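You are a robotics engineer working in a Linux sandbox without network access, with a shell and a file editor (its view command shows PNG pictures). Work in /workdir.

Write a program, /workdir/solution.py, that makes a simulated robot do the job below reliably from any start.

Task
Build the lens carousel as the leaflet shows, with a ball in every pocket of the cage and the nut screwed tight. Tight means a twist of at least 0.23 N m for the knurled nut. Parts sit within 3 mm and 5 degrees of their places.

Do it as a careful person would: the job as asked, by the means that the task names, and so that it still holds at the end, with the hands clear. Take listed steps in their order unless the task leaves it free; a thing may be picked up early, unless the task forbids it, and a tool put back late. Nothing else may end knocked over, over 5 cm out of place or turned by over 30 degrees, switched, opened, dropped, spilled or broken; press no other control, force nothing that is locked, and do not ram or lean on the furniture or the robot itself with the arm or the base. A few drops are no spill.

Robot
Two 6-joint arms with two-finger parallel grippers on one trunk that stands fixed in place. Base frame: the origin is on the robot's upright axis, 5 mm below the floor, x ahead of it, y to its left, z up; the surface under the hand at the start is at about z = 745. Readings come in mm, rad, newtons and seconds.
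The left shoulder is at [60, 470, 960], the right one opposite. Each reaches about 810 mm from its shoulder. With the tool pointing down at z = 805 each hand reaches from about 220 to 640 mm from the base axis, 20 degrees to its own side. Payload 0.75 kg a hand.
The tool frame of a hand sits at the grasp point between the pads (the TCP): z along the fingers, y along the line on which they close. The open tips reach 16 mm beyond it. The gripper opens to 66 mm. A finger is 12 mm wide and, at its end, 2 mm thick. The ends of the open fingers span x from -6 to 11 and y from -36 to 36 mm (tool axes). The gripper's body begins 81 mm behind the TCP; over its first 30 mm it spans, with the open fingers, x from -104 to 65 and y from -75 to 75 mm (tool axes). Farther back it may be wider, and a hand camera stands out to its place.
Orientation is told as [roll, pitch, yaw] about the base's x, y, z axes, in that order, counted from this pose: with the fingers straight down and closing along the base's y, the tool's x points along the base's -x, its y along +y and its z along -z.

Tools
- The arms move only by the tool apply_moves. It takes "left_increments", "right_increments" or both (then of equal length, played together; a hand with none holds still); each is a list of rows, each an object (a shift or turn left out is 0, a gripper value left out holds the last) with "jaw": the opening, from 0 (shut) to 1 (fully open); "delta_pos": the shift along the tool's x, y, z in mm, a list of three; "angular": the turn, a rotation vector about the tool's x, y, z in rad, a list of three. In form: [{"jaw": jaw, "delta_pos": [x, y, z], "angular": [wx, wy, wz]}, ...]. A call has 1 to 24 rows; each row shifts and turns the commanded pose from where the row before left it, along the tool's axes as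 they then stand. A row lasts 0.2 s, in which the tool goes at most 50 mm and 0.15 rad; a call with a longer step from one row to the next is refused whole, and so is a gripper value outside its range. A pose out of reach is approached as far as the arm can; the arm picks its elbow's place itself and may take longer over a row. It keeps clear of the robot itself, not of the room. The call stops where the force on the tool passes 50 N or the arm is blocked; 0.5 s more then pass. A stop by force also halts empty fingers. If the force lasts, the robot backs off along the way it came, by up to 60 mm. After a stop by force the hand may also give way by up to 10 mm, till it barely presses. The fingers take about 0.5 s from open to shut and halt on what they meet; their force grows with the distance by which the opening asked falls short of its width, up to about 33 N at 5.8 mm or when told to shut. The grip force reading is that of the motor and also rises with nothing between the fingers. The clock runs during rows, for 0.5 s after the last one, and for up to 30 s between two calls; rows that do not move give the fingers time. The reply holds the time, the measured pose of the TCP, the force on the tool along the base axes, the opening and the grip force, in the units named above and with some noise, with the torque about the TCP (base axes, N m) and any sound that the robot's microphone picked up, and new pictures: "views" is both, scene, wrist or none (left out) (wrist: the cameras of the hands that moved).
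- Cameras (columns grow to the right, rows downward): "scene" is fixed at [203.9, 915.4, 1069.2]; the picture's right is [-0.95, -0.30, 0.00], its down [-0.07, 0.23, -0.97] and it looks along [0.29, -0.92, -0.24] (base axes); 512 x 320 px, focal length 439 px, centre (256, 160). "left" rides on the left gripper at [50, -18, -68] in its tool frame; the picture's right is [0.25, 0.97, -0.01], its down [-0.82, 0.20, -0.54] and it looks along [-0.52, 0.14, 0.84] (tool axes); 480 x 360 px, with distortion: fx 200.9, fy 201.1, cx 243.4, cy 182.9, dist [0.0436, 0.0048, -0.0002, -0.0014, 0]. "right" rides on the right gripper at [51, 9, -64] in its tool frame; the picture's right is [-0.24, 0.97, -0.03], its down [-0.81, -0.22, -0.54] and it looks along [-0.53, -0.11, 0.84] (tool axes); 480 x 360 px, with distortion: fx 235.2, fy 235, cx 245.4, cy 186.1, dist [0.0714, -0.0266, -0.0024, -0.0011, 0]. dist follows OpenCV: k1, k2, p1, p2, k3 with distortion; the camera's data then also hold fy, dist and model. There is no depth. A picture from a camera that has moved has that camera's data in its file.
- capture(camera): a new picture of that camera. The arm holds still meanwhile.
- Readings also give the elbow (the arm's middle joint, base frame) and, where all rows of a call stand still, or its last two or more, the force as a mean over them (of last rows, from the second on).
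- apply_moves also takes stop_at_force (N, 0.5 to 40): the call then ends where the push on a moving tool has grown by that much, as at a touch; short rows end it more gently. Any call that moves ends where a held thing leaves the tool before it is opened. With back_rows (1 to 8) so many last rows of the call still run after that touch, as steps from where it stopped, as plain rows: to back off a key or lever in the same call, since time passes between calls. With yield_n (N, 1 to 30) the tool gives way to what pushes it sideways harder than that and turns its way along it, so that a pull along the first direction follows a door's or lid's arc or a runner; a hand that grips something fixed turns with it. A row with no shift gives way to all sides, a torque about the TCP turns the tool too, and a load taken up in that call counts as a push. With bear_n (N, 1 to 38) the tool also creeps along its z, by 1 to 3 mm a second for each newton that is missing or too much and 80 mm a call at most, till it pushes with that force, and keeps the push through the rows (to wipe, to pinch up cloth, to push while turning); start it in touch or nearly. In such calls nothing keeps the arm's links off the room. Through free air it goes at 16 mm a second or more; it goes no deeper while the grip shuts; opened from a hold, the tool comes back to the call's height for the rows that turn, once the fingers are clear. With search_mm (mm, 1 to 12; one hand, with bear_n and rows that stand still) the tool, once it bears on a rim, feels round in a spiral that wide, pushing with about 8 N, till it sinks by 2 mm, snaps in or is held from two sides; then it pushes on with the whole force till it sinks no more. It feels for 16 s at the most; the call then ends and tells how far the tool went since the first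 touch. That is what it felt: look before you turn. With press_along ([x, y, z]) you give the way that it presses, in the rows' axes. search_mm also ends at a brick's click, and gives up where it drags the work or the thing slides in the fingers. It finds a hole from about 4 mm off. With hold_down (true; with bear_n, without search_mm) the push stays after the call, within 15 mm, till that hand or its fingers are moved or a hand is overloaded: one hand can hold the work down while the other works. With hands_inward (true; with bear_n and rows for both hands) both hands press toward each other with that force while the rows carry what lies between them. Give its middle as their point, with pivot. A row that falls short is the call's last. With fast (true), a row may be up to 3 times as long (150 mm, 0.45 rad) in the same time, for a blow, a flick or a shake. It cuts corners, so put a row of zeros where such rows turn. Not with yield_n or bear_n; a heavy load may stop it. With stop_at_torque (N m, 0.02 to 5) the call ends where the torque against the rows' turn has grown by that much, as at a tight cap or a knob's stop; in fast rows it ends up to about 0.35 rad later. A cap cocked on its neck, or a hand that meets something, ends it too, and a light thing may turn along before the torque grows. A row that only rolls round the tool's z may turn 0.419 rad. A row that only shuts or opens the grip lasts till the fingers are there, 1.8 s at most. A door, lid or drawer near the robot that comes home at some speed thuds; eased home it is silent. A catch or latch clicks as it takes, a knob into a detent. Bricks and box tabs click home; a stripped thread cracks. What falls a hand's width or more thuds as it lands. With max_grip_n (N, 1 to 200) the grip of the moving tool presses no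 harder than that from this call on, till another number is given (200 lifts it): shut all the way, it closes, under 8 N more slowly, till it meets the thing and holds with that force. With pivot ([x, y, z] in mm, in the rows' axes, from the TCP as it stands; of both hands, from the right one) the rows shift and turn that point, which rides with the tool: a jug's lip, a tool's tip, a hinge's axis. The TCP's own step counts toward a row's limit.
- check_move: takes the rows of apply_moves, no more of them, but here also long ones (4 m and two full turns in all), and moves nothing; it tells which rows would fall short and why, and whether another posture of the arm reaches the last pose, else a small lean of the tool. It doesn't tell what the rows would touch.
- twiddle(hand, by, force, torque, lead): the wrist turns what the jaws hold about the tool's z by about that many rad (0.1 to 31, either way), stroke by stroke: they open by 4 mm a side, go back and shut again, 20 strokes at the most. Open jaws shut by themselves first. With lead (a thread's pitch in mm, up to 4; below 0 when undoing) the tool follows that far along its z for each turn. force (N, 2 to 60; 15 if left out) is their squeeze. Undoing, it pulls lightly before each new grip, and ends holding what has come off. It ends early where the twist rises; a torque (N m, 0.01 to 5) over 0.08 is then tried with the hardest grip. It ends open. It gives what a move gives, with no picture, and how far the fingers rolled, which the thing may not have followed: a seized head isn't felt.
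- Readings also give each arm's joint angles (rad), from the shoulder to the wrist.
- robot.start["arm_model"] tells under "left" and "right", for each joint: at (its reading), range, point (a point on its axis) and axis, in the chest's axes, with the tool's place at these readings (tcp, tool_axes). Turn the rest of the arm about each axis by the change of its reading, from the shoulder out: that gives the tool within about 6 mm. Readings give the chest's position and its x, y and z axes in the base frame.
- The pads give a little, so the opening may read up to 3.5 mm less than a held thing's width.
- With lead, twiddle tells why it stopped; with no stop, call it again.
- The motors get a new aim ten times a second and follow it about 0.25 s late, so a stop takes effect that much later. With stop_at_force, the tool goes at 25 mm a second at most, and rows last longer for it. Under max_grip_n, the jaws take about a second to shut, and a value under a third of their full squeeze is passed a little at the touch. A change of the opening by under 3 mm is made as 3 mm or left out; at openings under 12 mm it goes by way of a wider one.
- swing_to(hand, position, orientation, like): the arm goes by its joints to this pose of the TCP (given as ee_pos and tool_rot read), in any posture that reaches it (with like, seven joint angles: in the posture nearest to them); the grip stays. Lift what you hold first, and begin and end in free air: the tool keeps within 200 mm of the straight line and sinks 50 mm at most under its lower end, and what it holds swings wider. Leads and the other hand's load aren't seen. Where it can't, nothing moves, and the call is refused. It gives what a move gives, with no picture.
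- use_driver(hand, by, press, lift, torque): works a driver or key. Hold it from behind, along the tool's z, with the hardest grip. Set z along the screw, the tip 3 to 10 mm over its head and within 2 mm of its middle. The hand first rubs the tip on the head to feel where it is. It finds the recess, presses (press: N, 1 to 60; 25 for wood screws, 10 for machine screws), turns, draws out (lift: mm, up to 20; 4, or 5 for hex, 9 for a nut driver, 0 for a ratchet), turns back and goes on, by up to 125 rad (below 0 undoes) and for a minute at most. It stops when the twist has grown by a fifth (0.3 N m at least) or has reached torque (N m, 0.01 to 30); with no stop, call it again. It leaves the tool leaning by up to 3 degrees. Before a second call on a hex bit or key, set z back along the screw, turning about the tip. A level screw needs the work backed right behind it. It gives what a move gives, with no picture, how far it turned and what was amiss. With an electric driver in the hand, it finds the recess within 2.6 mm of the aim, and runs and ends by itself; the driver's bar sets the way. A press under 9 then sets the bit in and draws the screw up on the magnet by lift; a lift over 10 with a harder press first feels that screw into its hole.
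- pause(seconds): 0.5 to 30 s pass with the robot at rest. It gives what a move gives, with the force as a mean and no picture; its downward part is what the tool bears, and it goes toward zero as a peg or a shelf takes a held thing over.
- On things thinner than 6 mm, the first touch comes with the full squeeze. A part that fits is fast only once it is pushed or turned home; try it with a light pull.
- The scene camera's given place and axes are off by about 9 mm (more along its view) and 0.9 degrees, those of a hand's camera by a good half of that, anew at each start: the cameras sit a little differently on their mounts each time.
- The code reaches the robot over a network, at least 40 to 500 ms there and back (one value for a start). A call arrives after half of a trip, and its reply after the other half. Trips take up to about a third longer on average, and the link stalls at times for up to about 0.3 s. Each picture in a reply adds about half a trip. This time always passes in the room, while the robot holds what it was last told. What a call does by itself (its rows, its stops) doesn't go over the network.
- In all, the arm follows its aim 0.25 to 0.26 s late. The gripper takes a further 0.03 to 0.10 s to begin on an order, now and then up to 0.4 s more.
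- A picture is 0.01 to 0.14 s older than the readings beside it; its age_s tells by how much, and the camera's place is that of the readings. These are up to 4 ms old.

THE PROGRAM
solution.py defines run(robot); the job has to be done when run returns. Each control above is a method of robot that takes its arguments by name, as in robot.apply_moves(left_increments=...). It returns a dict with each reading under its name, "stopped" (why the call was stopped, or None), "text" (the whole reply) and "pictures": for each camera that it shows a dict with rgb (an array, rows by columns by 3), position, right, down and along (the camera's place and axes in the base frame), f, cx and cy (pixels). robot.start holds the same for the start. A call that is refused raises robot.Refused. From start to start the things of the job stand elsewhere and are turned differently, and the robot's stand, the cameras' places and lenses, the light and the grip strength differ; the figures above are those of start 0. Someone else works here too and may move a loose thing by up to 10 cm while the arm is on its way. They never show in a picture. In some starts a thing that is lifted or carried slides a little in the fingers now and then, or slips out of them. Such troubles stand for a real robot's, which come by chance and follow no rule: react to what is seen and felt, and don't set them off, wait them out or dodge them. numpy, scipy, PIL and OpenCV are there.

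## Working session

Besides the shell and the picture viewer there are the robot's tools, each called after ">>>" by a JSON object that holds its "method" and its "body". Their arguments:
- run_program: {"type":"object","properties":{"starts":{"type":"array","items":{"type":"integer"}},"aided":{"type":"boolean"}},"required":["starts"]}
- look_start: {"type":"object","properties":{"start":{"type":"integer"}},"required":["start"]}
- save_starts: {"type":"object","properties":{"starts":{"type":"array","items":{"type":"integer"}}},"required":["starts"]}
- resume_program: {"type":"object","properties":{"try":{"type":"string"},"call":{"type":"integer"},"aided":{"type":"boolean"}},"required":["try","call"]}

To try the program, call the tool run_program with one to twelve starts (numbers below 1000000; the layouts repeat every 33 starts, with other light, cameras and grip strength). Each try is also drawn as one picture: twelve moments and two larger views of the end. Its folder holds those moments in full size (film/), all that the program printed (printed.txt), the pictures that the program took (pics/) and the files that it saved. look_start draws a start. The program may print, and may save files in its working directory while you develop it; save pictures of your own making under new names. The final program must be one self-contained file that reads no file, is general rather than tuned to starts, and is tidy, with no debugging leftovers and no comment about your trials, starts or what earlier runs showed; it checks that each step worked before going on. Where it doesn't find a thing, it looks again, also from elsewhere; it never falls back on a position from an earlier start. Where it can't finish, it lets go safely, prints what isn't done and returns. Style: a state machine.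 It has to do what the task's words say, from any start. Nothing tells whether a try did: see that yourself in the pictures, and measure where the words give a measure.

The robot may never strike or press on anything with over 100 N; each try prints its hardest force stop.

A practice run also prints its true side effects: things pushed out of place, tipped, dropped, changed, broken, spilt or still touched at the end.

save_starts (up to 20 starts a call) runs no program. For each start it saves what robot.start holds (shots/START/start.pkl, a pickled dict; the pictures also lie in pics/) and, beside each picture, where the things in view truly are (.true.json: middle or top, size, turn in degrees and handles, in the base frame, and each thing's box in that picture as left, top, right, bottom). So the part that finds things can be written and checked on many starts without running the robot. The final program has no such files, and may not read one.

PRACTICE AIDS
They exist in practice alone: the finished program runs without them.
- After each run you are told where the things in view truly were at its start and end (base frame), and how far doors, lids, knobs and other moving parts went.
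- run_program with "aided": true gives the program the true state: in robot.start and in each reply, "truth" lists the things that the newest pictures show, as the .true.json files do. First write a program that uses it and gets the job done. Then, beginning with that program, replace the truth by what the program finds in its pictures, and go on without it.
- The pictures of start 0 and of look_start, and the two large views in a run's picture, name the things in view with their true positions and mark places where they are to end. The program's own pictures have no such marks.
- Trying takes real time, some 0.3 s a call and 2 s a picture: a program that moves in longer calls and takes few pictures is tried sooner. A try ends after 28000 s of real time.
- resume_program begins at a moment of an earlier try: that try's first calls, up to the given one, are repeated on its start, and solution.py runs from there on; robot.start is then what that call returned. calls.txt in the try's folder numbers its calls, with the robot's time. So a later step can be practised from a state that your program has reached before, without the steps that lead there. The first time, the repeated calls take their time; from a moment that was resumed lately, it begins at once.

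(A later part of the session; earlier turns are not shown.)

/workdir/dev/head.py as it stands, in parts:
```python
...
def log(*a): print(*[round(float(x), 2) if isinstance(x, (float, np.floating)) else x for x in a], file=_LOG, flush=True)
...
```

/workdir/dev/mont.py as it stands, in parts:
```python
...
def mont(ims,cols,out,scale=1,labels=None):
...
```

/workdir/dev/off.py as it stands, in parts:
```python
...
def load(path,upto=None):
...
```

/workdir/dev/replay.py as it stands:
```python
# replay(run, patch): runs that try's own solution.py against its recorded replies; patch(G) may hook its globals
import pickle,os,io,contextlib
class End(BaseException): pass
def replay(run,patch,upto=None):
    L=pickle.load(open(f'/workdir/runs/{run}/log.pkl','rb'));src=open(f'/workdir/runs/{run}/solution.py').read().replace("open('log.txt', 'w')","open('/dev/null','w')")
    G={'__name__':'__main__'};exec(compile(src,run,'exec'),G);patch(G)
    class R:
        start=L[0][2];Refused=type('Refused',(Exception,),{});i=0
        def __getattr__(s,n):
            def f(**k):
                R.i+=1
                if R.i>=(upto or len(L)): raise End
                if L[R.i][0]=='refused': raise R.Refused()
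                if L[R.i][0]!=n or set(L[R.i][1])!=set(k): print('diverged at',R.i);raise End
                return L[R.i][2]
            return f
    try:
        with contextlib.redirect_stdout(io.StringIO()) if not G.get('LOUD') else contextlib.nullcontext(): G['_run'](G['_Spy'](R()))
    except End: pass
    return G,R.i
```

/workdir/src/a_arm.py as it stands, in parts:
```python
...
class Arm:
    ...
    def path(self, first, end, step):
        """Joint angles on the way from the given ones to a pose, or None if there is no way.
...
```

```bash
cd /workdir && cat > dev/sum.py <<'E'
# compact story of a run: sum.py 022 [starts]
import sys,glob,re
for f in sorted(glob.glob(f'/workdir/runs/{sys.argv[1]}_start*/log.txt')):
    st=f.split('start')[1][:-8]
    if sys.argv[2:] and st not in sys.argv[2:]: continue
    o=[];part=None;tw=[];sh=[]
    for l in open(f):
        w=l.split()
        if l.startswith('=='):
            if w[3]!=part: part=w[3];o.append(f' |{part[:4]}@{w[5]} ')
            o.append(dict(survey='SURVEY',take='t',thread_on='o',drop_in='d',nudge='NUDGE',feel_pocket='FEEL',screw='w',tighten='T').get(w[1],''));c=w[5]
        elif l.startswith('!!'): o.append(f'<{c}:{l[11:].strip()[:70]}>')
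        elif l.startswith('  search'): o.append('s')
        elif l.startswith('  shift'): o.append('B')
        elif l.startswith('  roll'): o.append('r')
        elif l.startswith('  past') and int(w[2])>0: o.append(f'p{w[2]}')
        elif l.startswith('  tighten'): tw.append(w[2])
        elif l.startswith('   extra'): o.append('{'+l[10:70].strip()+'}')
    print(st,re.sub(r'([srt])\1{3,}',lambda m:f'{m[1]}x{len(m[0])} ',''.join(o)),' '.join(tw[-6:]))
E
python dev/sum.py 022
```

```text
33  |None@1 SURVEY |race@39 Btop1 |bush@97 to |cage@126 to |ball@160 tdtdtdtdtdtdttdssstsx11 tsttdststststststsstststd |disc@584 to |plat@621 to |wash@659 to |nut@692 top1 |[]@722 wwrx8 wT 0.44 0.39 0.45 0.44 0.42 0.42
36  |None@1 SURVEY |race@39 Bto<77:stopped in row 3 (right hand): the held thing left the tool; the comma>sto |bush@127 top1 |cage@152 top1 |ball@189 tdtdtdtdtdtdtdtdsstd |disc@431 to |plat@467 to |wash@505 to |nut@537 top1 |[]@571 wwrx7 wT 0.2 0.29 0.3 0.41 0.42 0.43
41  |None@1 SURVEY |race@39 Bto |bush@88 to |cage@126 to |ball@164 tdtdtdtdtdtdttssststst{'left hand out of reach, approached as far as the arm can':}<354:left hand out of reach, approached as far as the arm can>tstststsx5 tdtdtsstststd |disc@524 to |plat@554 to |wash@586 top1 |nut@621 to |[]@654 wrx8 wT 0.32 0.39 0.43 0.41 0.44 0.42
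44  |None@1 SURVEY |race@39 BBBBto |bush@141 top1 |cage@176 to |ball@219 tdtdtdtdtdtdtdtdtd |disc@449 to |plat@487 to |wash@519 top14 |nut@567 t<567:the nut is not in the fingers>tstop1 |[]@628 wrx7 wT 0.32 0.43 0.33 0.42 0.42 0.46
46  |None@1 SURVEY |race@39 to |bush@81 to |cage@111 to |ball@142 tdtdtdtdtdtdtdtdtd |disc@364 top1 |plat@402 top1 |wash@441 to |nut@473 top1 |[]@507 wwrx7 wT 0.26 0.39 0.4 0.42 0.36 0.44
47  |None@1 SURVEY |race@39 BtoNUDGE |bush@104 Bto |cage@149 to |ball@184 tdtdtdtdtdtdtdttsx4 ttsttstsst<449:the ball is not in the fingers>ttsttstdtst{'left hand out of reach, approached as far as the arm can':}<545:left hand out of reach, approached as far as the arm can>tst<568:the ball is not in the fingers>tdFEELstst<650:the ball is not in the fingers>tdFEELFEELstststststststsstst{'right hand out of reach, approached as far as the arm can':}<837:right hand out of reach, approached as far as the arm can>t{'right hand out of reach, approached as far as the arm can':}<846:right hand out of reach, approached as far as the arm can>t{'right hand out of reach, approached as far as the arm can':}<856:right hand out of reach, approached as far as the arm can>st{'left hand out of reach, approached as far as the arm can':}<871:left hand out of reach, approached as far as the arm can>tstststd |disc@940 to |plat@975 to |wash@1012 to |nut@1043 to |[]@1073 wrx7 wT 0.32 0.34 0.34 0.37 0.42 0.46
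48  |None@1 SURVEY |race@39 top2 |bush@79 top4 |cage@114 top1 |ball@150 tdtdtdtdtdtdtdtdstd |disc@386 to |plat@426 to |wash@458 to |nut@491 top1 |[]@524 wwrx8 wT 0.32 0.35 0.36 0.37 0.39 0.42
49  |None@1 SURVEY |race@39 Bto |bush@101 to |cage@131 top1 |ball@173 tdtdtdtdtdtdtdtdtstd |disc@430 top1 |plat@471 to |wash@509 top1 |nut@546 top3sx20 SURVEYsx32 SURVEYsx39 SURVEYsx39 SURVEYsx39 SURVEY 
50  |None@1 SURVEY |race@39 to |bush@79 to |cage@111 to |ball@146 tdFEELtdFEELtdtdtdtdtdFEELstdtststd |disc@466 to |plat@504 to |wash@544 top1 |nut@575 to<588:the nut does not go on>to |[]@738 wwrx6 <743:the left hand is held up> |nut@802  |[]@806 BBBBwrrwT 0.28 0.28 0.35 0.34 0.38 0.46
51  |None@1 SURVEY |race@39 BtoNUDGE<93:the left hand cannot get there>NUDGE<103:the left hand cannot get there>NUDGE<113:the left hand cannot get there>NUDGE<123:the left hand cannot get there>Btot<183:the race is not in the fingers>t<203:the race is not in the fingers> |bush@223 Bto |cage@276 to |ball@311 tdtd<355:the ball does not go into its pocket>FEELFEELtdFEELtdtdtdtdtttdsx9 ttsstsststststst<694:the ball is not in the fingers>tt<719:the ball is not in the fingers>tssttsttstdsstst<816:the ball is not in the fingers>t<832:the ball is not in the fingers>tdFEELst<888:the ball is not in the fingers>td |disc@930 to |plat@967 to |wash@1002 top3 |nut@1043 to |[]@1080 wwrx7 BwT 0.37 0.36 0.43 0.42 0.42 0.44
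```

```bash
cd /workdir && cat > dev/lg.py <<'E'
# lg.py RUN a b [all] : log lines between the states that begin at calls a..b
import sys
on=False
for l in open(f'/workdir/runs/{sys.argv[1]}/log.txt'):
    if l.startswith('=='): on=int(sys.argv[2])<=int(l.split()[-1])<=int(sys.argv[3])
    if on and (len(sys.argv)>4 or not l.startswith('   mv')) and not l.startswith(('   pic','== fetch','== choose','  costs')): print(' '.join(l.split())[:170])
E
python dev/lg.py 022_start49 557 590 a | head -32; echo; python dev/lg.py 022_start50 588 590 a | head -30
```

```text
== thread_on right nut 802.6 560
mv r [ 309.5 -343.8 798.1] e [ 2.8 0.4 -0.7] trim [ 2.6 -2.3 -0.4] F [-0.6, 0.5, -3.1] 30.4
mv r [426.1 51.1 856.2] e [-3.9 -3.2 -4.2] trim [ 0.6 -2.6 0.1] F [-3.3, -4.7, 0.7] 30.4
load nut [ 0.1 -0.9 0. ] at [7.3 5.4 6.4] tilt 1.07 score 0.07 [415.1 46.4 843.5] []
stack [418.3 51.3 747.6] moved [-0. 0.7 -0.2] 0.71 [(415, 46, 741, 0, -101)]
mv r [426.1 51.7 848.4] e [ 1.1 0. -1.1] trim [ 3.4 -0.3 3.1] F [-1.2, -2.0, 0.8] 30.4
mv r [420.3 55.7 841.7] e [ 0.6 -0.5 0. ] trim [ 2.6 -0.3 3.8] F [0.1, 0.4, 1.7] 30.4
mv r [420.3 55.7 836.7] e [-0.3 0.5 1. ] trim [ 2.4 -0.1 3.8] F [-4.2, -3.6, 8.1] 30.1 press 8
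touch [-6. 4.3 0.9]
mv r [420.3 55.7 845.7] e [-0.8 0.7 -2. ] trim [ 2.4 -0.1 3.8] F [2.9, 3.6, -2.4] 30.1
mv r [426.1 51.7 842.7] e [ 1.4 -1.3 -3.7] trim [ 2.4 -0.1 3.8] F [1.7, 2.0, -2.1] 30.1
mv r [426.1 51.7 842.7] e [ 1.1 -2.3 -4.6] trim [1.9 0.3 5.1] F [5.9, 7.7, -2.6] 30.1
mv r [426.1 51.7 842.7] e [-0.1 -0.9 -2.8] trim [1.5 1.1 6.7] F [5.0, 7.3, -1.8] 30.1
mv r [426.1 51.7 842.7] e [ 0.5 -1. -0.5] trim [1.5 1.4 7.7] F [2.0, 3.4, -2.2] 30.1
mv r [426.1 51.7 831.7] e [1. 1.2 6.9] trim [1.4 1.8 7.9] F [0.5, 0.1, 3.6] 30.1
mv r [426.1 51.7 837.7] e [1. 1.5 0.9] trim [1.4 1.8 7.9] F [4.3, 4.6, 10.3] 30.1 press 11.501078931385278
mv r [425.3 51.3 837.7] e [-0.3 -0.1 0.6] trim [1.2 1.5 7.9] F [4.1, 5.6, 4.3] 30.1 press 11.501078931385278
mv r [426.5 50.6 837.7] e [-1.9 0. 0.5] trim [1.2 1.5 7.9] F [-0.5, 1.6, 1.1] 30.1 press 11.501078931385278
mv r [427.5 51.6 837.7] e [-0.7 1.6 1. ] trim [1.6 1.5 7.9] F [-3.7, -4.9, 5.2] 30.1 press 11.501078931385278
mv r [427.1 53. 837.7] e [-0.2 0.3 1. ] trim [1.7 1.2 7.9] F [-3.3, -4.4, 4.6] 30.1 press 11.501078931385278
mv r [425.7 53.5 837.7] e [ 1.1 -0.2 0.8] trim [1.8 1.1 7.9] F [2.4, 3.1, 5.1] 30.1 press 11.501078931385278
mv r [424.4 52.9 837.7] e [ 2. -0.4 0.5] trim [1.6 1.2 7.9] F [5.2, 7.5, 3.1] 30.1 press 11.501078931385278
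mv r [423.9 51.5 837.7] e [ 1.4 -0.1 0.8] trim [1.2 1.3 7.9] F [3.8, 6.9, 4.5] 30.1 press 11.501078931385278
mv r [424.4 50.1 837.7] e [-1.2 -0.2 0.5] trim [0.9 1.3 7.9] F [0.9, 1.3, 4.8] 30.1 press 11.501078931385278
mv r [425.6 49.3 837.7] e [-2.3 0.6 0.6] trim [1.1 1.3 7.9] F [-2.9, -3.5, 6.2] 30.1 press 11.501078931385278
mv r [427. 49.3 837.7] e [-1.8 3. 0.9] trim [1.6 1.2 7.9] F [-4.0, -4.8, 5.2] 30.1 press 11.501078931385278
mv r [428.3 50.1 837.7] e [-2.2 2.9 0.7] trim [1.9 0.6 7.9] F [-2.9, -3.3, 8.3] 30.1 press 11.501078931385278
mv r [428.9 51.4 837.7] e [-2.7 1.3 0.6] trim [2.4 0. 7.9] F [-3.4, -3.8, 4.7] 30.1 press 11.501078931385278
mv r [428.8 52.9 837.7] e [-1.8 -0. 0.6] trim [ 2.9 -0.3 7.9] F [-3.3, -5.0, 5.5] 30.1 press 11.501078931385278
mv r [428. 54.1 837.7] e [ 1.7 -0.3 -1.3] trim [ 3.3 -0.3 7.9] F [-1.3, -0.9, 3.2] 30.1 press 11.501078931385278
mv r [426.7 54.8 837.7] e [ 2.3 -2.4 -1.8] trim [ 2.9 -0.2 7.9] F [4.0, 6.3, 3.3] 30.1 press 11.501078931385278
mv r [425.2 54.9 837.7] e [ 3.6 -2.8 -1.7] trim [2.5 0.3 7.9] F [5.6, 6.9, 3.3] 30.1 press 11.501078931385278

== thread_on right nut 741.1 588
mv r [ 283.5 -264.7 786.3] e [ 0.2 -0.3 1. ] trim [ 0.6 -1.8 0. ] F [-0.2, -0.2, -2.2] 29.8
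mv r [405.4 46.7 844. ] e [-4. -3.6 -3.2] trim [ 0.5 -1.6 -0.7] F [-3.4, -5.2, 0.0] 29.8
load nut [ 0.1 -0.6 0.2] at [6.1 4.7 6.5] tilt 1.73 score 0.04 [396.3 42.2 833.5] [(400, 41, 834, 1, -105)]
stack [399.2 46.7 736.7] moved [ 0.4 0.6 -0. ] 0.77 [(398, 45, 737, 0, -74)]
mv r [405.8 47.3 836.3] e [ 2.1 -1.1 -0.1] trim [3.2 0.9 1.6] F [1.0, 1.2, 1.5] 29.8
mv r [400. 51.2 829.6] e [-0.2 1. -1.7] trim [1.7 1.7 1.6] F [-0.6, -0.1, 1.3] 29.8
mv r [400. 51.2 824.6] e [-0.3 1.4 0.4] trim [1.8 1.3 2.2] F [0.8, 0.7, 12.2] 29.8 press 8
touch [-6.2 5.2 0.3]
mv r [400. 51.2 833.1] e [ 0.5 2.3 -1.4] trim [1.8 1.3 2.2] F [-1.3, -1.1, -1.2] 29.8
mv r [405.8 47.3 830.1] e [2.9 2.4 0.5] trim [1.8 1.3 2.2] F [4.1, 5.2, 0.1] 29.8
mv r [405.8 47.3 830.1] e [ 1.4 0.5 -4.2] trim [0.8 0.5 2.1] F [4.4, 5.9, -1.2] 29.8
mv r [405.8 47.3 830.1] e [ 1. -0.2 -4.9] trim [0.3 0.3 3.5] F [5.4, 8.5, -1.0] 29.8
mv r [405.8 47.3 830.1] e [ 0.6 -0.4 -4.9] trim [-0. 0.4 5.3] F [1.9, 2.2, -1.3] 29.8
mv r [405.8 47.3 819.1] e [1.2 1.4 6.3] trim [-0.3 0.5 7. ] F [4.3, 5.2, 3.0] 29.8
mv r [405.8 47.3 825.1] e [0.4 0.1 0.2] trim [-0.3 0.5 7. ] F [3.0, 5.9, 9.6] 29.8 press 11.237813799511216
mv r [405.1 47. 825.1] e [ 0.4 -0.7 0.1] trim [-0.3 0.5 7. ] F [5.3, 6.5, 8.4] 29.8 press 11.237813799511216
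mv r [406.2 46.2 825.1] e [-0.8 0.1 0.1] trim [-0.4 0.6 7. ] F [-3.6, -5.2, 5.2] 29.8 press 11.237813799511216
mv r [407.2 47.3 825.1] e [-1.6 -0.8 -0.1] trim [-0.3 0.6 7. ] F [-3.8, -6.1, 7.5] 29.8 press 11.237813799511216
mv r [406.8 48.6 825.1] e [-1. -1.7 -0. ] trim [0.1 0.8 7. ] F [-5.0, -6.8, 5.0] 29.8 press 11.237813799511216
mv r [405.5 49.1 825.1] e [-0.5 -1.7 0.1] trim [0.3 1.1 7. ] F [-3.8, -5.2, -1.0] 29.8 press 11.237813799511216
mv r [404.2 48.5 825.1] e [-0.9 0.2 0.1] trim [0.4 1.4 7. ] F [0.0, 0.8, -0.1] 29.8 press 11.237813799511216
mv r [403.6 47.1 825.1] e [-0.4 1.7 -0.1] trim [0.6 1.4 7. ] F [3.2, 6.1, 5.3] 29.8 press 11.237813799511216
mv r [404.1 45.7 825.1] e [-1.7 2.3 0.1] trim [0.6 1. 7. ] F [4.3, 7.6, 3.4] 29.8 press 11.237813799511216
mv r [405.3 44.9 825.1] e [-3.2 2.6 0.2] trim [1. 0.6 7. ] F [5.5, 7.8, 4.0] 29.8 press 11.237813799511216
mv r [406.8 44.9 825.1] e [-4.5 2.5 -0. ] trim [1.6 0.1 7. ] F [1.6, 4.1, 4.2] 29.8 press 11.237813799511216
mv r [408. 45.7 825.1] e [-4.9 1.1 -0.1] trim [ 2.5 -0.4 7. ] F [-5.6, -5.7, 5.7] 29.8 press 11.237813799511216
mv r [408.7 47.1 825.1] e [-2.3 1.6 0.2] trim [ 3.5 -0.6 7. ] F [-1.6, -0.6, 5.1] 29.8 press 11.237813799511216
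mv r [408.5 48.5 825.1] e [-2. 0.1 -0.1] trim [ 3.9 -1. 7. ] F [-4.0, -4.6, 4.5] 29.8 press 11.237813799511216
mv r [407.7 49.8 825.1] e [-1.1 -1. -0.1] trim [ 4.3 -1. 7. ] F [-5.0, -6.8, 6.7] 29.8 press 11.237813799511216
```

```bash
cd /workdir && python dev/lg.py 022_start49 546 559; python dev/lg.py 022_start50 575 587; python dev/lg.py 022_start44 567 600; grep -h 'load nut\|load washer\|load bush' runs/022*/log.txt | awk '{$1=$1};1' | sed 's/\] \[(.*//; s/\[[0-9]\{3\}.*//' | sort | cut -c6-90; cat dev/seq.py; ls runs/022_start49/pics | awk -F_ '{print $1}' | uniq | wc -l
```

```text
== take right nut 781.9 546
close nut [ 310.9 -344.5 747.4] d [-2.4 0.2 2.1] 0.0 0.57 lead 0.75 [(307, -348, 751, 13, 66)]
plan 0.38 [126.3 32. 100. ]
grip nut -0.5 e [6.7 0.6 2.9]
load nut [-0.2 -1. -0.5] at [7.1 5.3 5.9] tilt 1.37 score 0.05 [ 302.9 -346.9 776.5] []
== take right nut 724.4 575
close nut [ 282.7 -266.3 745.6] d [-0.6 -0.2 -0.8] 0.0 0.77 lead 0.78 [(280, -267, 746, 0, -74)]
plan 0.28 [154. 24. 100.]
grip nut -1.01 e [5.3 2.3 2.5]
load nut [-0.3 -0.9 -0.3] at [5.6 4.3 6. ] tilt 1.05 score 0.08 [ 279.1 -268.6 775.1] [(281, -268, 775, 1, -74)]
== take left nut 895.9 567
close nut [342. -52.9 737.2] d [-0.6 -1.7 -2.9] 0.0 0.67 lead 0.66 []
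plan 0.16 [ -7.6 8. 100. ]
grip nut -29.95 e [-1.6 1.3 -3.9]
!! TROUBLE the nut is not in the fingers
== recover left nut 914.5 579
== inspect left nut 918.0 581
stack [360.5 186.4 737.6] moved [-0.1 0. 0.3] 0.78 [(365, 187, 738, 0, -98)]
seat? nut [ 0.8 -1. -5.6] 0.0 0.33 0.06 []
== take left nut 926.1 586
close nut [342. -49.5 733.9] d [ 0.1 3.4 -3.3] 0.0 0.05 lead 0.67 []
== search left nut 932.7 590
search [342. -52.9 746.6] [([327.0, 30.0, 738.0], 0.77)] []
== take left nut 938.4 594
close nut [326.4 30.4 737.2] d [-0.3 0.2 -0.3] 0.0 0.72 lead 0.77 []
plan 0.11 [ 17.4 0. 100. ]
grip nut -1.15 e [ 0.2 0.8 -1.1]
load nut [-0.2 0.6 0. ] at [ 0.1 -0.2 2.7] tilt 0.58 score 0.65 [325. 30.5 766. ] []
bush [ 0. -0. 0.3] at [ 2. -0.3 22.8] tilt 1.02 score 0.74 
bush [ 0.2 -0.4 -0.3] at [ 8.6 -0.1 20.6] tilt 0.89 score 0.74 [ 374.5 -315.3 786.6
bush [ 0.7 1.3 -0.2] at [16.3 -0.3 19.2] tilt 1.0 score 0.44 [ 417.9 -208.7 767.7
bush [ 2.1 -0.2 0.3] at [23.1 -0.4 14.5] tilt 2.29 score 0.66 
bush [ 2.3 0.3 -0.7] at [18.6 0. 18.5] tilt 2.59 score 0.8 
bush [-0. -0. 0.2] at [10.5 -0.5 21.8] tilt 1.41 score 0.7 
bush [-0.1 -0. 0.3] at [ 8.5 -0.2 20.8] tilt 1.41 score 0.8 
bush [-0.1 -0. 0.5] at [ 5.6 -0.3 21.4] tilt 1.67 score 0.71 
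bush [-0.1 -0.1 0.4] at [ 4.7 -0.2 23.5] tilt 1.51 score 0.71 
bush [-0.1 0.5 0.2] at [-2.5 0.2 19.7] tilt 1.26 score 0.6 
bush [-0.1 0.7 0.5] at [ 2. -0.3 22.5] tilt 1.34 score 0.71 [ 388.9 -264.2 783.6
bush [-0.2 -0.2 0.7] at [ 7.4 -0.4 21.7] tilt 2.03 score 0.84 
bush [-0.2 0.1 -0.7] at [21. -0.2 14.1] tilt 0.5 score 0.62 [ 375.3 -165.5 766.8
bush [-0.3 -0.1 0.6] at [-0.5 -0.4 23.4] tilt 1.22 score 0.76 
bush [-0.4 0.9 0.2] at [-2.4 -0.3 19.5] tilt 0.81 score 0.56 
bush [-0.5 -0.4 0.4] at [ 4.8 -0.2 23.1] tilt 0.94 score 0.75 [ 276.9 -281.7 789. 
bush [-0.7 -0.4 0.5] at [-0.2 -0.3 22.8] tilt 1.31 score 0.74 [ 377.9 -339.2 781.7
bush [-0.8 0.8 0.5] at [10.5 -0.5 21.6] tilt 0.9 score 0.71 [ 294.8 -334. 788.4
bush [0. 0.4 0.2] at [ 5.7 -0.3 20.9] tilt 0.76 score 0.74 [ 299. -318.6 777.6
bush [0.1 0.4 0. ] at [ 7.7 -0.2 21. ] tilt 2.29 score 0.75 [ 657.1 -327.5 767.9
nut [ 0.1 -0.1 -0.1] at [ 5.6 -0. 4.1] tilt 1.01 score 0.59 
nut [ 0.1 -0.6 0.2] at [6.1 4.7 6.5] tilt 1.73 score 0.04 
nut [ 0.1 -0.9 0. ] at [7.3 5.4 6.4] tilt 1.07 score 0.07 
nut [ 0.1 0. -0.1] at [1.9 0. 4. ] tilt 0.63 score 0.67 
nut [ 0.1 0.1 -0.3] at [-1.3 0. 2.4] tilt 0.63 score 0.62 
nut [ 0.2 -0.1 -0.3] at [1.5 0. 4.6] tilt 1.52 score 0.6 
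nut [ 0.3 -0.1 -0.3] at [ 3.4 -0.1 4.8] tilt 1.06 score 0.58 
nut [ 0.4 -0.9 -0.1] at [7.7 5.4 6.2] tilt 1.39 score 0.14 
nut [ 1.6 -1.8 -0.3] at [10.1 0.3 3.7] tilt 1.26 score 0.65 [ 300.9 -278.1 768.9
nut [-0.1 -0. -0.2] at [1.8 0.1 3.4] tilt 0.47 score 0.57 
nut [-0.1 -0.1 -0.2] at [5.5 0. 4.2] tilt 0.36 score 0.54 [ 324.1 -227.2 788.6
nut [-0.1 -0.3 0.1] at [ 3.1 -0.1 5. ] tilt 0.28 score 0.61 [ 285.4 -266.9 779.4
nut [-0.1 -1.2 0.4] at [0.5 0.2 3.9] tilt 0.92 score 0.39 
nut [-0.2 -0.3 0.3] at [10. -0. 4.] tilt 1.25 score 0.63 
nut [-0.2 -0.5 -0.3] at [5.8 4.8 6. ] tilt 1.02 score 0.06 
nut [-0.2 -0.6 -0.2] at [-1.4 -0.1 2.7] tilt 0.98 score 0.47 [ 358.3 -413.8 784.1
nut [-0.2 -1. -0.5] at [7.1 5.3 5.9] tilt 1.37 score 0.05 [ 302.9 -346.9 776.5] []
nut [-0.2 0.6 0. ] at [ 0.1 -0.2 2.7] tilt 0.58 score 0.65 
nut [-0.3 -0.9 -0.3] at [5.6 4.3 6. ] tilt 1.05 score 0.08 [ 279.1 -268.6 775.1
nut [-0.4 0.1 0.4] at [-0.2 -0.2 3.1] tilt 1.01 score 0.42 
nut [-0.4 0.1 0.4] at [0.1 0.3 4.3] tilt 1.42 score 0.42 
nut [-0.5 0.6 -1.1] at [1.8 0. 4.1] tilt 0.34 score 0.63 [ 319.6 -257.9 782.4
nut [-0.7 -0. -0.6] at [1.9 0.1 3.6] tilt 0.29 score 0.61 [ 391.2 -358. 785.6
nut [-0.7 -0.4 0. ] at [5.2 4.8 6.3] tilt 1.08 score 0.04 
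nut [-0.9 -2. -1.2] at [1.3 0.1 4.9] tilt 0.19 score 0.51 [ 319. -394. 788.3
washer [ 0.1 -0.1 -0.3] at [ 2.6 0. -1. ] tilt 1.38 score 0.65 
washer [ 0.1 0. -0.2] at [ 1.2 -0.1 -2.7] tilt 1.36 score 0.82 
washer [ 0.1 0. -0.3] at [ 5.9 0.1 -2.6] tilt 1.57 score 0.72 
washer [ 0.1 0.1 -0.3] at [ 1.5 -0. -4.3] tilt 1.25 score 0.82 
washer [ 0.2 -0. -0.5] at [ 0.5 -0.4 -4. ] tilt 1.05 score 0.63 
washer [ 0.2 -0.4 -0.1] at [ 0. 0. -2.9] tilt 0.98 score 0.7 [ 365.4 -384.4 795.4
washer [ 1. -0.8 -0.5] at [ 2.5 0.1 -0.7] tilt 2.11 score 0.65 [ 420.5 -352.6 792. 
washer [ 1.6 0.1 -0.5] at [ 5.8 0.1 -2.3] tilt 0.25 score 0.68 [ 383.9 -269.8 775.1
washer [-0. -0.1 0.1] at [ 1.1 -0.1 -2.5] tilt 1.45 score 0.73 
washer [-0. 0.1 -0. ] at [ 1.8 -0. -2.5] tilt 1.61 score 0.54 
washer [-0.1 -0. 0.2] at [-0.1 0. -2.7] tilt 1.6 score 0.77 
washer [-0.1 -0.1 0.3] at [ 4.8 0.5 -1.3] tilt 1.77 score 0.49 
washer [-0.1 -1.1 -0.9] at [ 1.3 -0.1 -4. ] tilt 1.58 score 0.83 [ 345.2 -336.8 793.2
washer [-0.2 -0.7 0. ] at [ 4.5 -1.6 -2.3] tilt 2.78 score 0.56 [ 430. -152. 783.4
washer [-0.2 0.1 -0.1] at [ 4.3 -1.5 -2.4] tilt 1.11 score 0.36 
washer [-0.2 1.1 -0.6] at [ 0.2 -0.3 -3.5] tilt 1.34 score 0.7 [ 421.3 -392.6 787.8
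washer [-0.4 -0. 0.1] at [ 1.1 0. -2.6] tilt 0.54 score 0.75 [ 364.4 -305.9 784.9
washer [-0.4 0.4 -0.6] at [ 5. 0.6 -1.7] tilt 0.34 score 0.58 [ 395.8 -143.8 787.6
washer [-1.2 -0.6 -0.4] at [ 1.1 -0.2 -2.4] tilt 1.21 score 0.65 [ 345.3 -313.4 794.3
washer [-1.8 -0.4 -0.7] at [ 1.8 -0.1 -2.5] tilt 0.41 score 0.73 [ 478.4 -381.3 791. 
# seq.py run a b names...: truth of things at each picture between calls a and b; montage of these pictures in tmp/m.png
import sys,pickle,numpy as np
sys.path.insert(0,'/workdir/dev');from mont import mont
L=pickle.load(open(f'/workdir/runs/{sys.argv[1]}/log.pkl','rb'));ims=[];lab=[]
for i in range(int(sys.argv[2]),min(len(L),int(sys.argv[3]))):
    o=L[i][2]
    for h,p in (o.get('pictures') or {}).items():
        ims.append(p['rgb'][:,:,::-1]);lab.append(i)
        if sys.argv[4:]: print(i,h[0],[(*map(int,t['centre']),t['tilt'],int(t['yaw'])) for t in o.get('truth') or [] if any(t['name'].endswith(n) for n in sys.argv[4:])])
n=len(ims);mont(ims,3 if n<=6 else 4,'/workdir/tmp/m.png',1 if n<=3 else .8 if n<=6 else .62,lab)
561
```

```bash
cd /workdir && python dev/lg.py 022_start49 546 559 a | tail -9; python dev/lg.py 022_start50 575 587 a | tail -8;  python dev/lg.py 022_start44 567 570 a | tail -8; python - <<'E'
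import pickle,sys;sys.path.insert(0,'dev');from mont import mont
ims=[];lab=[]
for r,a,b in (('49',546,560),('50',575,588),('44',567,579),('44',586,589)):
    L=pickle.load(open(f'runs/022_start{r}/log.pkl','rb'))
    for i in range(a,b):
        for h,p in (L[i][2].get('pictures') or {}).items(): ims.append(p['rgb'][:,:,::-1]);lab.append(f'{r}:{i}')
mont(ims,3,'tmp/m.png',.8,lab)
E
```

```text
mv r [ 311.6 -342.4 789.8] e [-0.8 -0.2 2.1] trim [ 0.9 -3.2 1. ] F [2.1, 0.7, -2.6] 43.0
mv r [ 311.6 -342.4 781.4] e [-2.4 -1.1 -2. ] trim [ 1.4 -3.1 -0.5] F [-1.2, 0.5, 0.5] 43.0
mv r [ 311.6 -342.4 769.4] e [1. 0.8 0.5] trim [ 3.1 -2.3 0.9] F [-1.6, -0.6, 1.4] 43.0
mv r [ 311.6 -342.4 753. ] e [ 0.6 -0.1 2.8] trim [ 2.8 -2.6 0.7] F [-3.3, -2.7, 15.9] 42.3
mv r [ 311.6 -342.4 751.5] e [0.9 0.1 4.2] trim [ 2.5 -2.6 0.7] F [-6.3, -3.8, 19.5] 42.3
mv r [ 311.6 -342.4 750. ] e [2.4 0.7 5.7] trim [ 2.2 -2.6 0.7] F [-11.7, -6.3, 25.7] 41.6
grip nut -0.5 e [6.7 0.6 2.9]
mv r [ 311.6 -342.4 783. ] e [-1.9 -0.8 1.5] trim [ 1.2 -2.9 0.7] F [0.9, 0.5, -2.8] 30.4
load nut [-0.2 -1. -0.5] at [7.1 5.3 5.9] tilt 1.37 score 0.05 [ 302.9 -346.9 776.5] []
mv r [ 282.8 -264.7 779.1] e [-0.9 1.4 0.6] trim [0. 0.6 1.7] F [0.9, 1.7, 1.9] 43.1
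mv r [ 282.8 -264.7 767.1] e [-0.3 1. 0.7] trim [ 0.7 -0.4 1.3] F [0.3, 0.2, 0.7] 43.1
mv r [ 282.8 -264.7 750.8] e [-0.8 0.5 2.5] trim [ 0.8 -0.7 1.1] F [-2.3, -1.1, 9.9] 42.5
mv r [ 282.8 -264.7 749.3] e [-0.3 0.8 3.8] trim [ 1.1 -0.9 1.1] F [-8.2, -4.8, 15.7] 42.2
mv r [ 282.8 -264.7 747.8] e [-0.1 1. 5.4] trim [ 1.2 -1.3 1.1] F [-9.2, -7.4, 21.6] 41.9
grip nut -1.01 e [5.3 2.3 2.5]
mv r [ 282.8 -264.7 780.8] e [0.9 0.2 1.5] trim [ 1.2 -1.7 1.1] F [-1.1, -0.5, -3.7] 29.8
load nut [-0.3 -0.9 -0.3] at [5.6 4.3 6. ] tilt 1.05 score 0.08 [ 279.1 -268.6 775.1] [(281, -268, 775, 1, -74)]
mv l [342.5 -52.9 779.3] e [ 2.1 3.7 -2.6] trim [-0.3 -0.3 10.1] F [5.0, -7.9, -1.5] 41.6
mv l [342.5 -52.9 769.4] e [3.8 0.1 4.4] trim [-1.8 -2.8 11.9] F [-3.1, 6.7, 0.4] 41.6
mv l [342.5 -52.9 757.4] e [-0.5 2.5 -0.4] trim [-4.4 -2.9 8.8] F [-1.7, 2.0, 0.4] 41.6
mv l [342.5 -52.9 757.4] e [-0.1 1.4 1.2] trim [-4.3 -3.7 9. ] F [-3.1, 6.9, 0.3] 41.6
mv l [342.5 -52.9 741.4] e [ 1.1 -1.1 2.3] trim [-4.2 -4.2 8.5] F [-2.2, 4.1, 0.6] 41.6
mv l [342.5 -52.9 739.9] e [-0.7 0.2 0.5] trim [-4.7 -3.8 8.5] F [0.4, -0.6, 1.1] 41.6
grip nut -29.95 e [-1.6 1.3 -3.9]
!! TROUBLE the nut is not in the fingers
```

View /workdir/tmp/m.png

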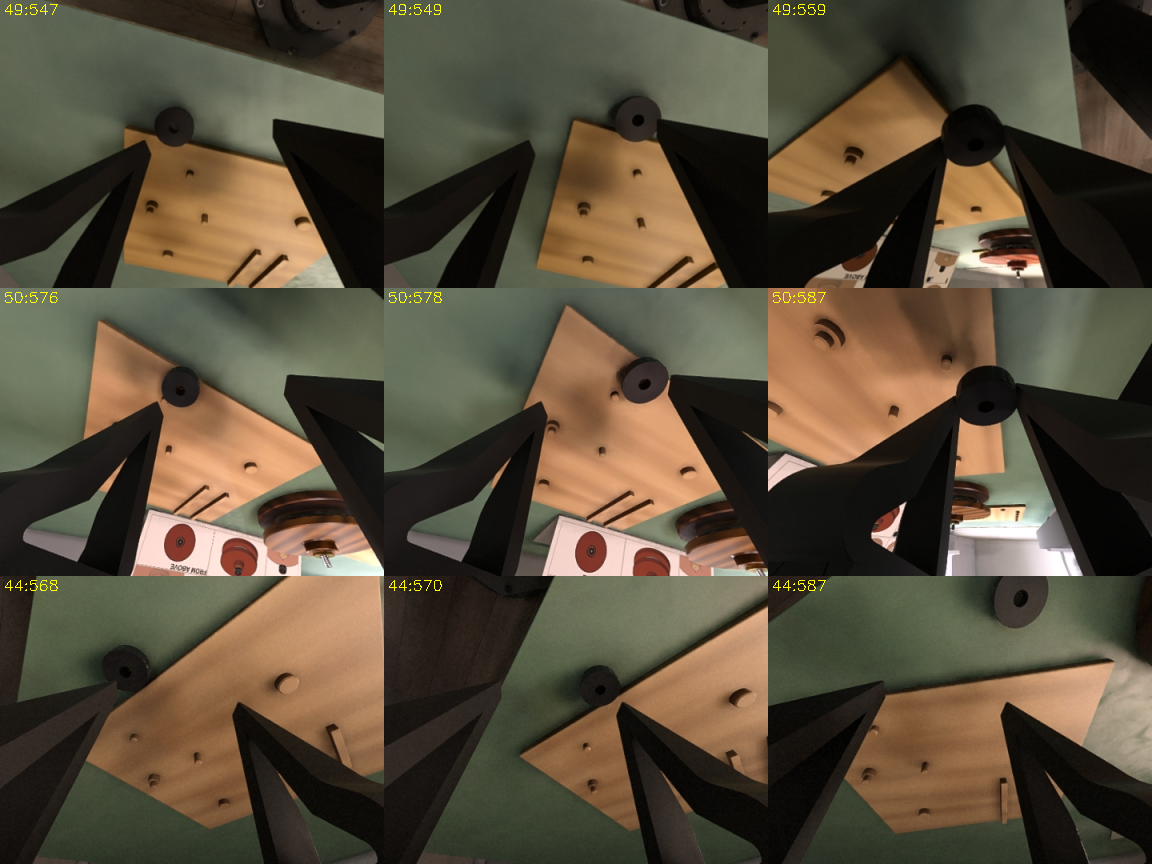

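```bash
cd /workdir && for s in 33 47; do echo "-- $s"; grep 'found ball' runs/022_start$s/log.txt; python dev/lg.py 022_start$s 300 935 | grep 'close ball\|search \[\|grip ball\|!!' | sed 's/ d \[.*\] 0.0 / /; s/\] \[([0-9]*, [0-9-]*, [0-9]*, [0-9]*, [0-9-]*), .*/]/; s/\.0,/,/g; s/\.0\]/]/g; s/close ball/c/' | cut -c1-110 | head -62; done
```

```text
-- 33
  found ball [([321, 413, 757], 0.64), ([323, 321, 757], 0.61), ([343, 364, 753], 0.5), ([395, 219, 752], 0.44), ([330, 178, 754], 0.44), ([552, 219, 752], 0.24), ([470, -328, 751], 0.16), ([562, 181, 746], 0.14)]
c [ 463.8 -331.1 744.4] 0.0 lead 0.16 [(397, -17, 774, 7, -155)]
c [560.1 181.2 750.5] 0.49 lead 0.14 [(560, 181, 754, 1, 85)]
grip ball -1.38 e [-0.6 1.2 0. ]
search [ 470.4 -328.4 754.4] []
search [ 590.4 -328.4 754.4] []
search [ 350.4 -328.4 754.4] [([293, -195, 768], 0.2)]
c [ 300.6 -197.4 763.5] 0.03 lead 0.2 [(366, -19, 774, 4, 69)]
search [ 292.6 -195.3 754.4] []
search [ 412.6 -195.3 754.4] []
search [ 292.6 -345.3 754.4] []
search [292.6 -45.3 754.4] []
search [ 412.6 -345.3 754.4] []
search [412.6 -45.3 754.4] []
search [ 532.6 -195.3 754.4] []
search [ 532.6 -345.3 754.4] []
search [532.6 -45.3 754.4] []
search [ 292.6 -495.3 754.4] []
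search [292.6 104.7 754.4] [([400, 23, 778], 0.24)]
c [409. 17.7 783.9] 0.22 lead 0.24 [(420, 3, 774, 4, -146)]
search [399.9 23.1 754.4] [([485, 144, 768], 0.21), ([505, 153, 740], 0.18)]
c [487.5 149.6 769.1] 0.02 lead 0.21 [(507, 152, 745, 0, 156)]
c [506.8 151.6 742. ] 0.46 lead 0.18 [(507, 152, 745, 0, 156)]
grip ball -1.38 e [ 0.3 -1.2 -0.8]
search [484.6 143.7 753.7] [([396, 126, 778], 0.14)]
c [395.9 118.6 783.4] 0.01 lead 0.14 [(377, 67, 774, 10, 81)]
search [395.7 125.8 753.7] [([348, 72, 776], 0.4)]
c [339.7 64. 776.3] 0.08 lead 0.4 [(335, 29, 774, 10, 49)]
search [347.9 71.8 753.7] [([487, 200, 735], 0.37)]
c [479.6 196.2 742.4] 0.01 lead 0.37 [(565, 304, 754, 0, 21)]
search [487.3 199.6 753.7] [([384, 128, 758], 0.22)]
c [388.1 123.3 751.5] 0.0 lead 0.22 [(377, 67, 774, 10, 81)]
search [383.8 128. 753.7] [([410, 14, 775], 0.27)]
c [417.6 22.4 778.3] 0.13 lead 0.27 [(424, 33, 774, 37, 12)]
search [409.8 14. 755.5] [([348, 51, 770], 0.19)]
c [348.6 57.7 762.9] 0.1 lead 0.19 [(377, 67, 774, 10, 81)]
search [348. 50.6 753.7] []
search [468. 50.6 753.7] [([418, 103, 764], 0.14)]
c [413.4 95.6 756.9] 0.0 lead 0.14 [(408, 59, 774, 5, 127)]
search [417.9 103.1 753.7] [([538, 222, 777], 0.14)]
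c [538. 214. 782.1] 0.0 lead 0.14 [(565, 304, 754, 0, 21)]
search [538. 221.6 753.7] [([566, 305, 750], 0.34)]
c [564.4 304. 751.8] 0.41 lead 0.34 [(565, 304, 754, 0, 21)]
grip ball -1.38 e [ 1.2 -1.3 0.6]
-- 47
  found ball [([423, 161, 751], 0.5), ([478, 154, 752], 0.45), ([391, 298, 751], 0.44), ([352, 150, 751], 0.42), ([399, 356, 752], 0.4), ([574, 191, 751], 0.3), ([545, 124, 752], 0.24), ([521, 139, 740], 0.22), ([519, -388, 749], 0.19)]
c [574.6 189.6 751.4] 0.62 lead 0.3 [(573, 187, 750, 0, 100)]
grip ball -1.41 e [ 0.2 -0.4 0.6]
c [545.4 123.7 752.2] 0.58 lead 0.24 [(544, 122, 750, 0, 80)]
grip ball -1.41 e [0.1 0.2 1.3]
c [521.6 139.1 741.7] 0.01 lead 0.22 [(619, 242, 750, 0, 95)]
c [ 516.6 -388. 755.9] 0.0 lead 0.19 [(408, -74, 771, 26, -68)]
search [ 519.3 -387.6 753.2] []
search [ 399.3 -387.6 753.2] []
search [ 639.3 -387.6 753.2] []
search [ 519.3 -237.6 753.2] [([392, -158, 744], 0.3), ([558, -136, 761], 0.14)]
c [ 399.6 -160.9 743.9] 0.02 lead 0.3 [(408, -74, 771, 26, -68)]
c [ 559. -142.5 765.5] 0.0 lead 0.14 [(434, -54, 771, 26, -42)]
search [ 557.7 -135.5 753.2] [([641, -229, 739], 0.32), ([619, -214, 768], 0.27)]
c [ 637.9 -229. 744.7] 0.11 lead 0.32 [(434, -54, 771, 26, -42)]
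c [ 626.5 -222.2 769. ] 0.04 lead 0.27 [(434, -54, 771, 26, -42)]
search [ 619.3 -214.2 753.2] [([638, -137, 758], 0.23)]
c [ 643.1 -132.8 752.9] 0.06 lead 0.23 [(434, -54, 771, 26, -42)]
search [ 637.7 -137.4 753.2] []
search [ 517.7 -137.4 753.2] [([425, -2, 777], 0.6), ([401, -124, 761], 0.22)]
c [432.9 -9.2 781.5] 0.29 lead 0.6 [(440, -22, 771, 4, 68)]
grip ball -16.81 e [ 0.6 -0.4 -1.5]
!! TROUBLE the ball is not in the fingers
c [ 407.6 -120.3 767.3] 0.02 lead 0.22 [(408, -74, 771, 26, -68)]
c [424.9 -0.9 784.2] 0.17 lead 0.29 [(423, 8, 771, 5, -34)]
search [432.9 -9.2 753. ] [([567, 127, 752], 0.49), ([489, 108, 773], 0.43)]
c [573.8 135.4 746.7] 0.06 lead 0.49 [(619, 242, 750, 0, 95)]
c [496.6 116.8 779.1] 0.0 lead 0.43 [(423, 8, 771, 5, -34)]
search [489. 108.1 753.4] [([621, 245, 752], 0.5), ([369, 20, 773], 0.24)]
c [620.2 244.7 752.6] 0.52 lead 0.5 [(619, 242, 750, 0, 95)]
grip ball -1.41 e [ 0.5 -0.3 -1.5]
c [362.3 12.9 764.8] 0.12 lead 0.24 [(394, 19, 771, 9, 31)]
search [369.3 19.7 752.5] [([246, 10, 737], 0.23)]
!! TROUBLE left hand out of reach, approached as far as the arm can
c [243.3 13.1 731.6] 0.02 lead 0.23 [(345, -19, 771, 13, 36)]
search [246.2 10.2 754. ] [([336, -39, 779], 0.34)]
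c [344.3 -47.1 778.3] 0.34 lead 0.34 [(352, -52, 771, 44, 20)]
grip ball -16.81 e [-0.8 2.1 -3.8]
!! TROUBLE the ball is not in the fingers
c [352. -50.4 766.9] 0.55 lead 0.34 [(352, -52, 771, 44, 20)]
grip ball -1.41 e [-0. -1. 0.2]
grip ball -16.81 e [-0.3 1.2 -2.5]
search [246.2 10.2 753.9] [([339, -36, 777], 0.37)]
c [336.1 -39.6 770.5] 0.01 lead 0.37 [(345, -22, 771, 23, 15)]
search [339.2 -36.5 753.9] [([424, -10, 780], 0.21)]
c [432.8 -14.8 776.4] 0.32 lead 0.21 [(439, -19, 771, 23, 75)]
grip ball -16.81 e [-0.8 -0.1 -0.7]
!! TROUBLE the ball is not in the fingers
c [441.2 -17.8 766.5] 0.53 lead 0.32 [(439, -21, 771, 39, 76)]
grip ball -1.41 e [-0.1 -0.8 1.1]
grip ball -16.81 e [-0.9 -0.5 0.3]
grip ball -16.81 e [-0.5 0.1 -2.8]
search [339.2 -36.5 753.4] [([376, 104, 774], 0.53)]
c [383.2 108.4 777.9] 0.0 lead 0.53 [(393, 19, 771, 10, 32)]
search [375.7 104.1 752.9] [([411, 27, 765], 0.29)]
c [418.3 22.1 759.8] 0.23 lead 0.29 [(424, 7, 771, 8, -55)]
search [411.4 27. 752.9] [([424, -39, 778], 0.38)]
c [429.8 -33.4 784.4] 0.01 lead 0.38 [(433, -54, 771, 30, -36)]
search [423.6 -38.7 753.1] [([435, 100, 778], 0.45)]
c [443. 105.4 784.9] 0.0 lead 0.45 [(393, 19, 771, 10, 32)]
search [435. 100.2 752.8] [([438, -13, 767], 0.74)]
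c [432. -16.2 773. ] 0.15 lead 0.74 [(424, 7, 771, 8, -55)]
search [437.9 -13.3 752.8] [([493, 113, 769], 0.56)]
```

```bash
cd /workdir && (OMP_NUM_THREADS=1 python dev/dump.py 022_start33 022_start47 022_start50 & OMP_NUM_THREADS=1 python dev/dump.py 022_start41 022_start51 022_start49; wait) ; python - <<'E'
import pickle,numpy as np
np.set_printoptions(precision=2,suppress=True,linewidth=200)
for r in ('41','47'):
    L=pickle.load(open(f'runs/022_start{r}/log.pkl','rb'))
    for i,(n,k,o) in enumerate(L):
        for a,b in o.items():
            if 'out of reach' in a:
                s=a.split()[0];print(r,i,s,str(b)[:260],len(k[s+'_increments']),L[i-1][2][s+'_ee_pos'],o[s+'_ee_pos'],o[s+'_tool_rot'],o[s+'_joint angles'],o[s+'_elbow'])
E
```

```text
022_start41 804 67
022_start33 928 84
022_start51 1236 122
022_start47 1205 124
022_start50 952 57
022_start49 1602 222
41 355 left row 1 (row 1: the arm would meet the robot's body; short by 6.0 mm and 0.017 rad) 1 [225.8, 516.4, 809.3] [225.8, 516.4, 809.2] [0.023, 0.016, 0.037] [-0.244, -0.134, 0.0, 2.731, -0.047, 0.559, -0.168] [77.9, 475.1, 1265.0]
47 549 left row 2 (row 2: the arm would meet the robot's body; short by 12.0 mm and 0.0 rad) 2 [271.7, 22.3, 797.9] [231.6, 0.3, 800.6] [-0.028, -0.019, -1.094] [1.21, 0.693, 0.0, 1.412, 0.03, 1.016, 0.099] [144.0, 248.2, 1153.1]
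47 839 right row 2 (row 2: the arm would meet the robot's body; short by 24.0 mm and 0.0 rad) 2 [251.9, 88.8, 805.1] [229.5, 97.3, 810.1] [0.009, 0.003, 1.258] [1.278, 1.105, 0.0, 0.571, 0.009, 1.47, 0.017] [144.9, -187.9, 1042.1]
47 849 right row 2 (row 2: the arm would meet the robot's body; short by 23.0 mm and 0.0 rad) 2 [248.2, 90.6, 807.0] [230.7, 95.9, 805.7] [0.014, -0.002, 1.749] [1.274, 1.1, 0.0, 0.595, 0.012, 1.45, -0.476] [146.0, -189.0, 1043.0]
47 859 right row 2 (row 2: the arm would meet the robot's body; short by 22.0 mm and 0.0 rad) 2 [248.7, 88.7, 807.0] [225.5, 95.8, 806.1] [0.002, 0.016, 0.75] [1.283, 1.1, 0.0, 0.597, 0.009, 1.459, 0.531] [143.0, -187.9, 1042.8]
47 876 left row 1 (row 1: the arm would meet the robot's body; short by 8.0 mm and 0.017 rad) 1 [230.5, 160.3, 802.0] [231.4, 157.4, 802.0] [-0.023, -0.026, -0.888] [1.059, 0.323, 0.0, 2.093, 0.028, 0.7, 0.15] [134.0, 338.2, 1225.8]
```

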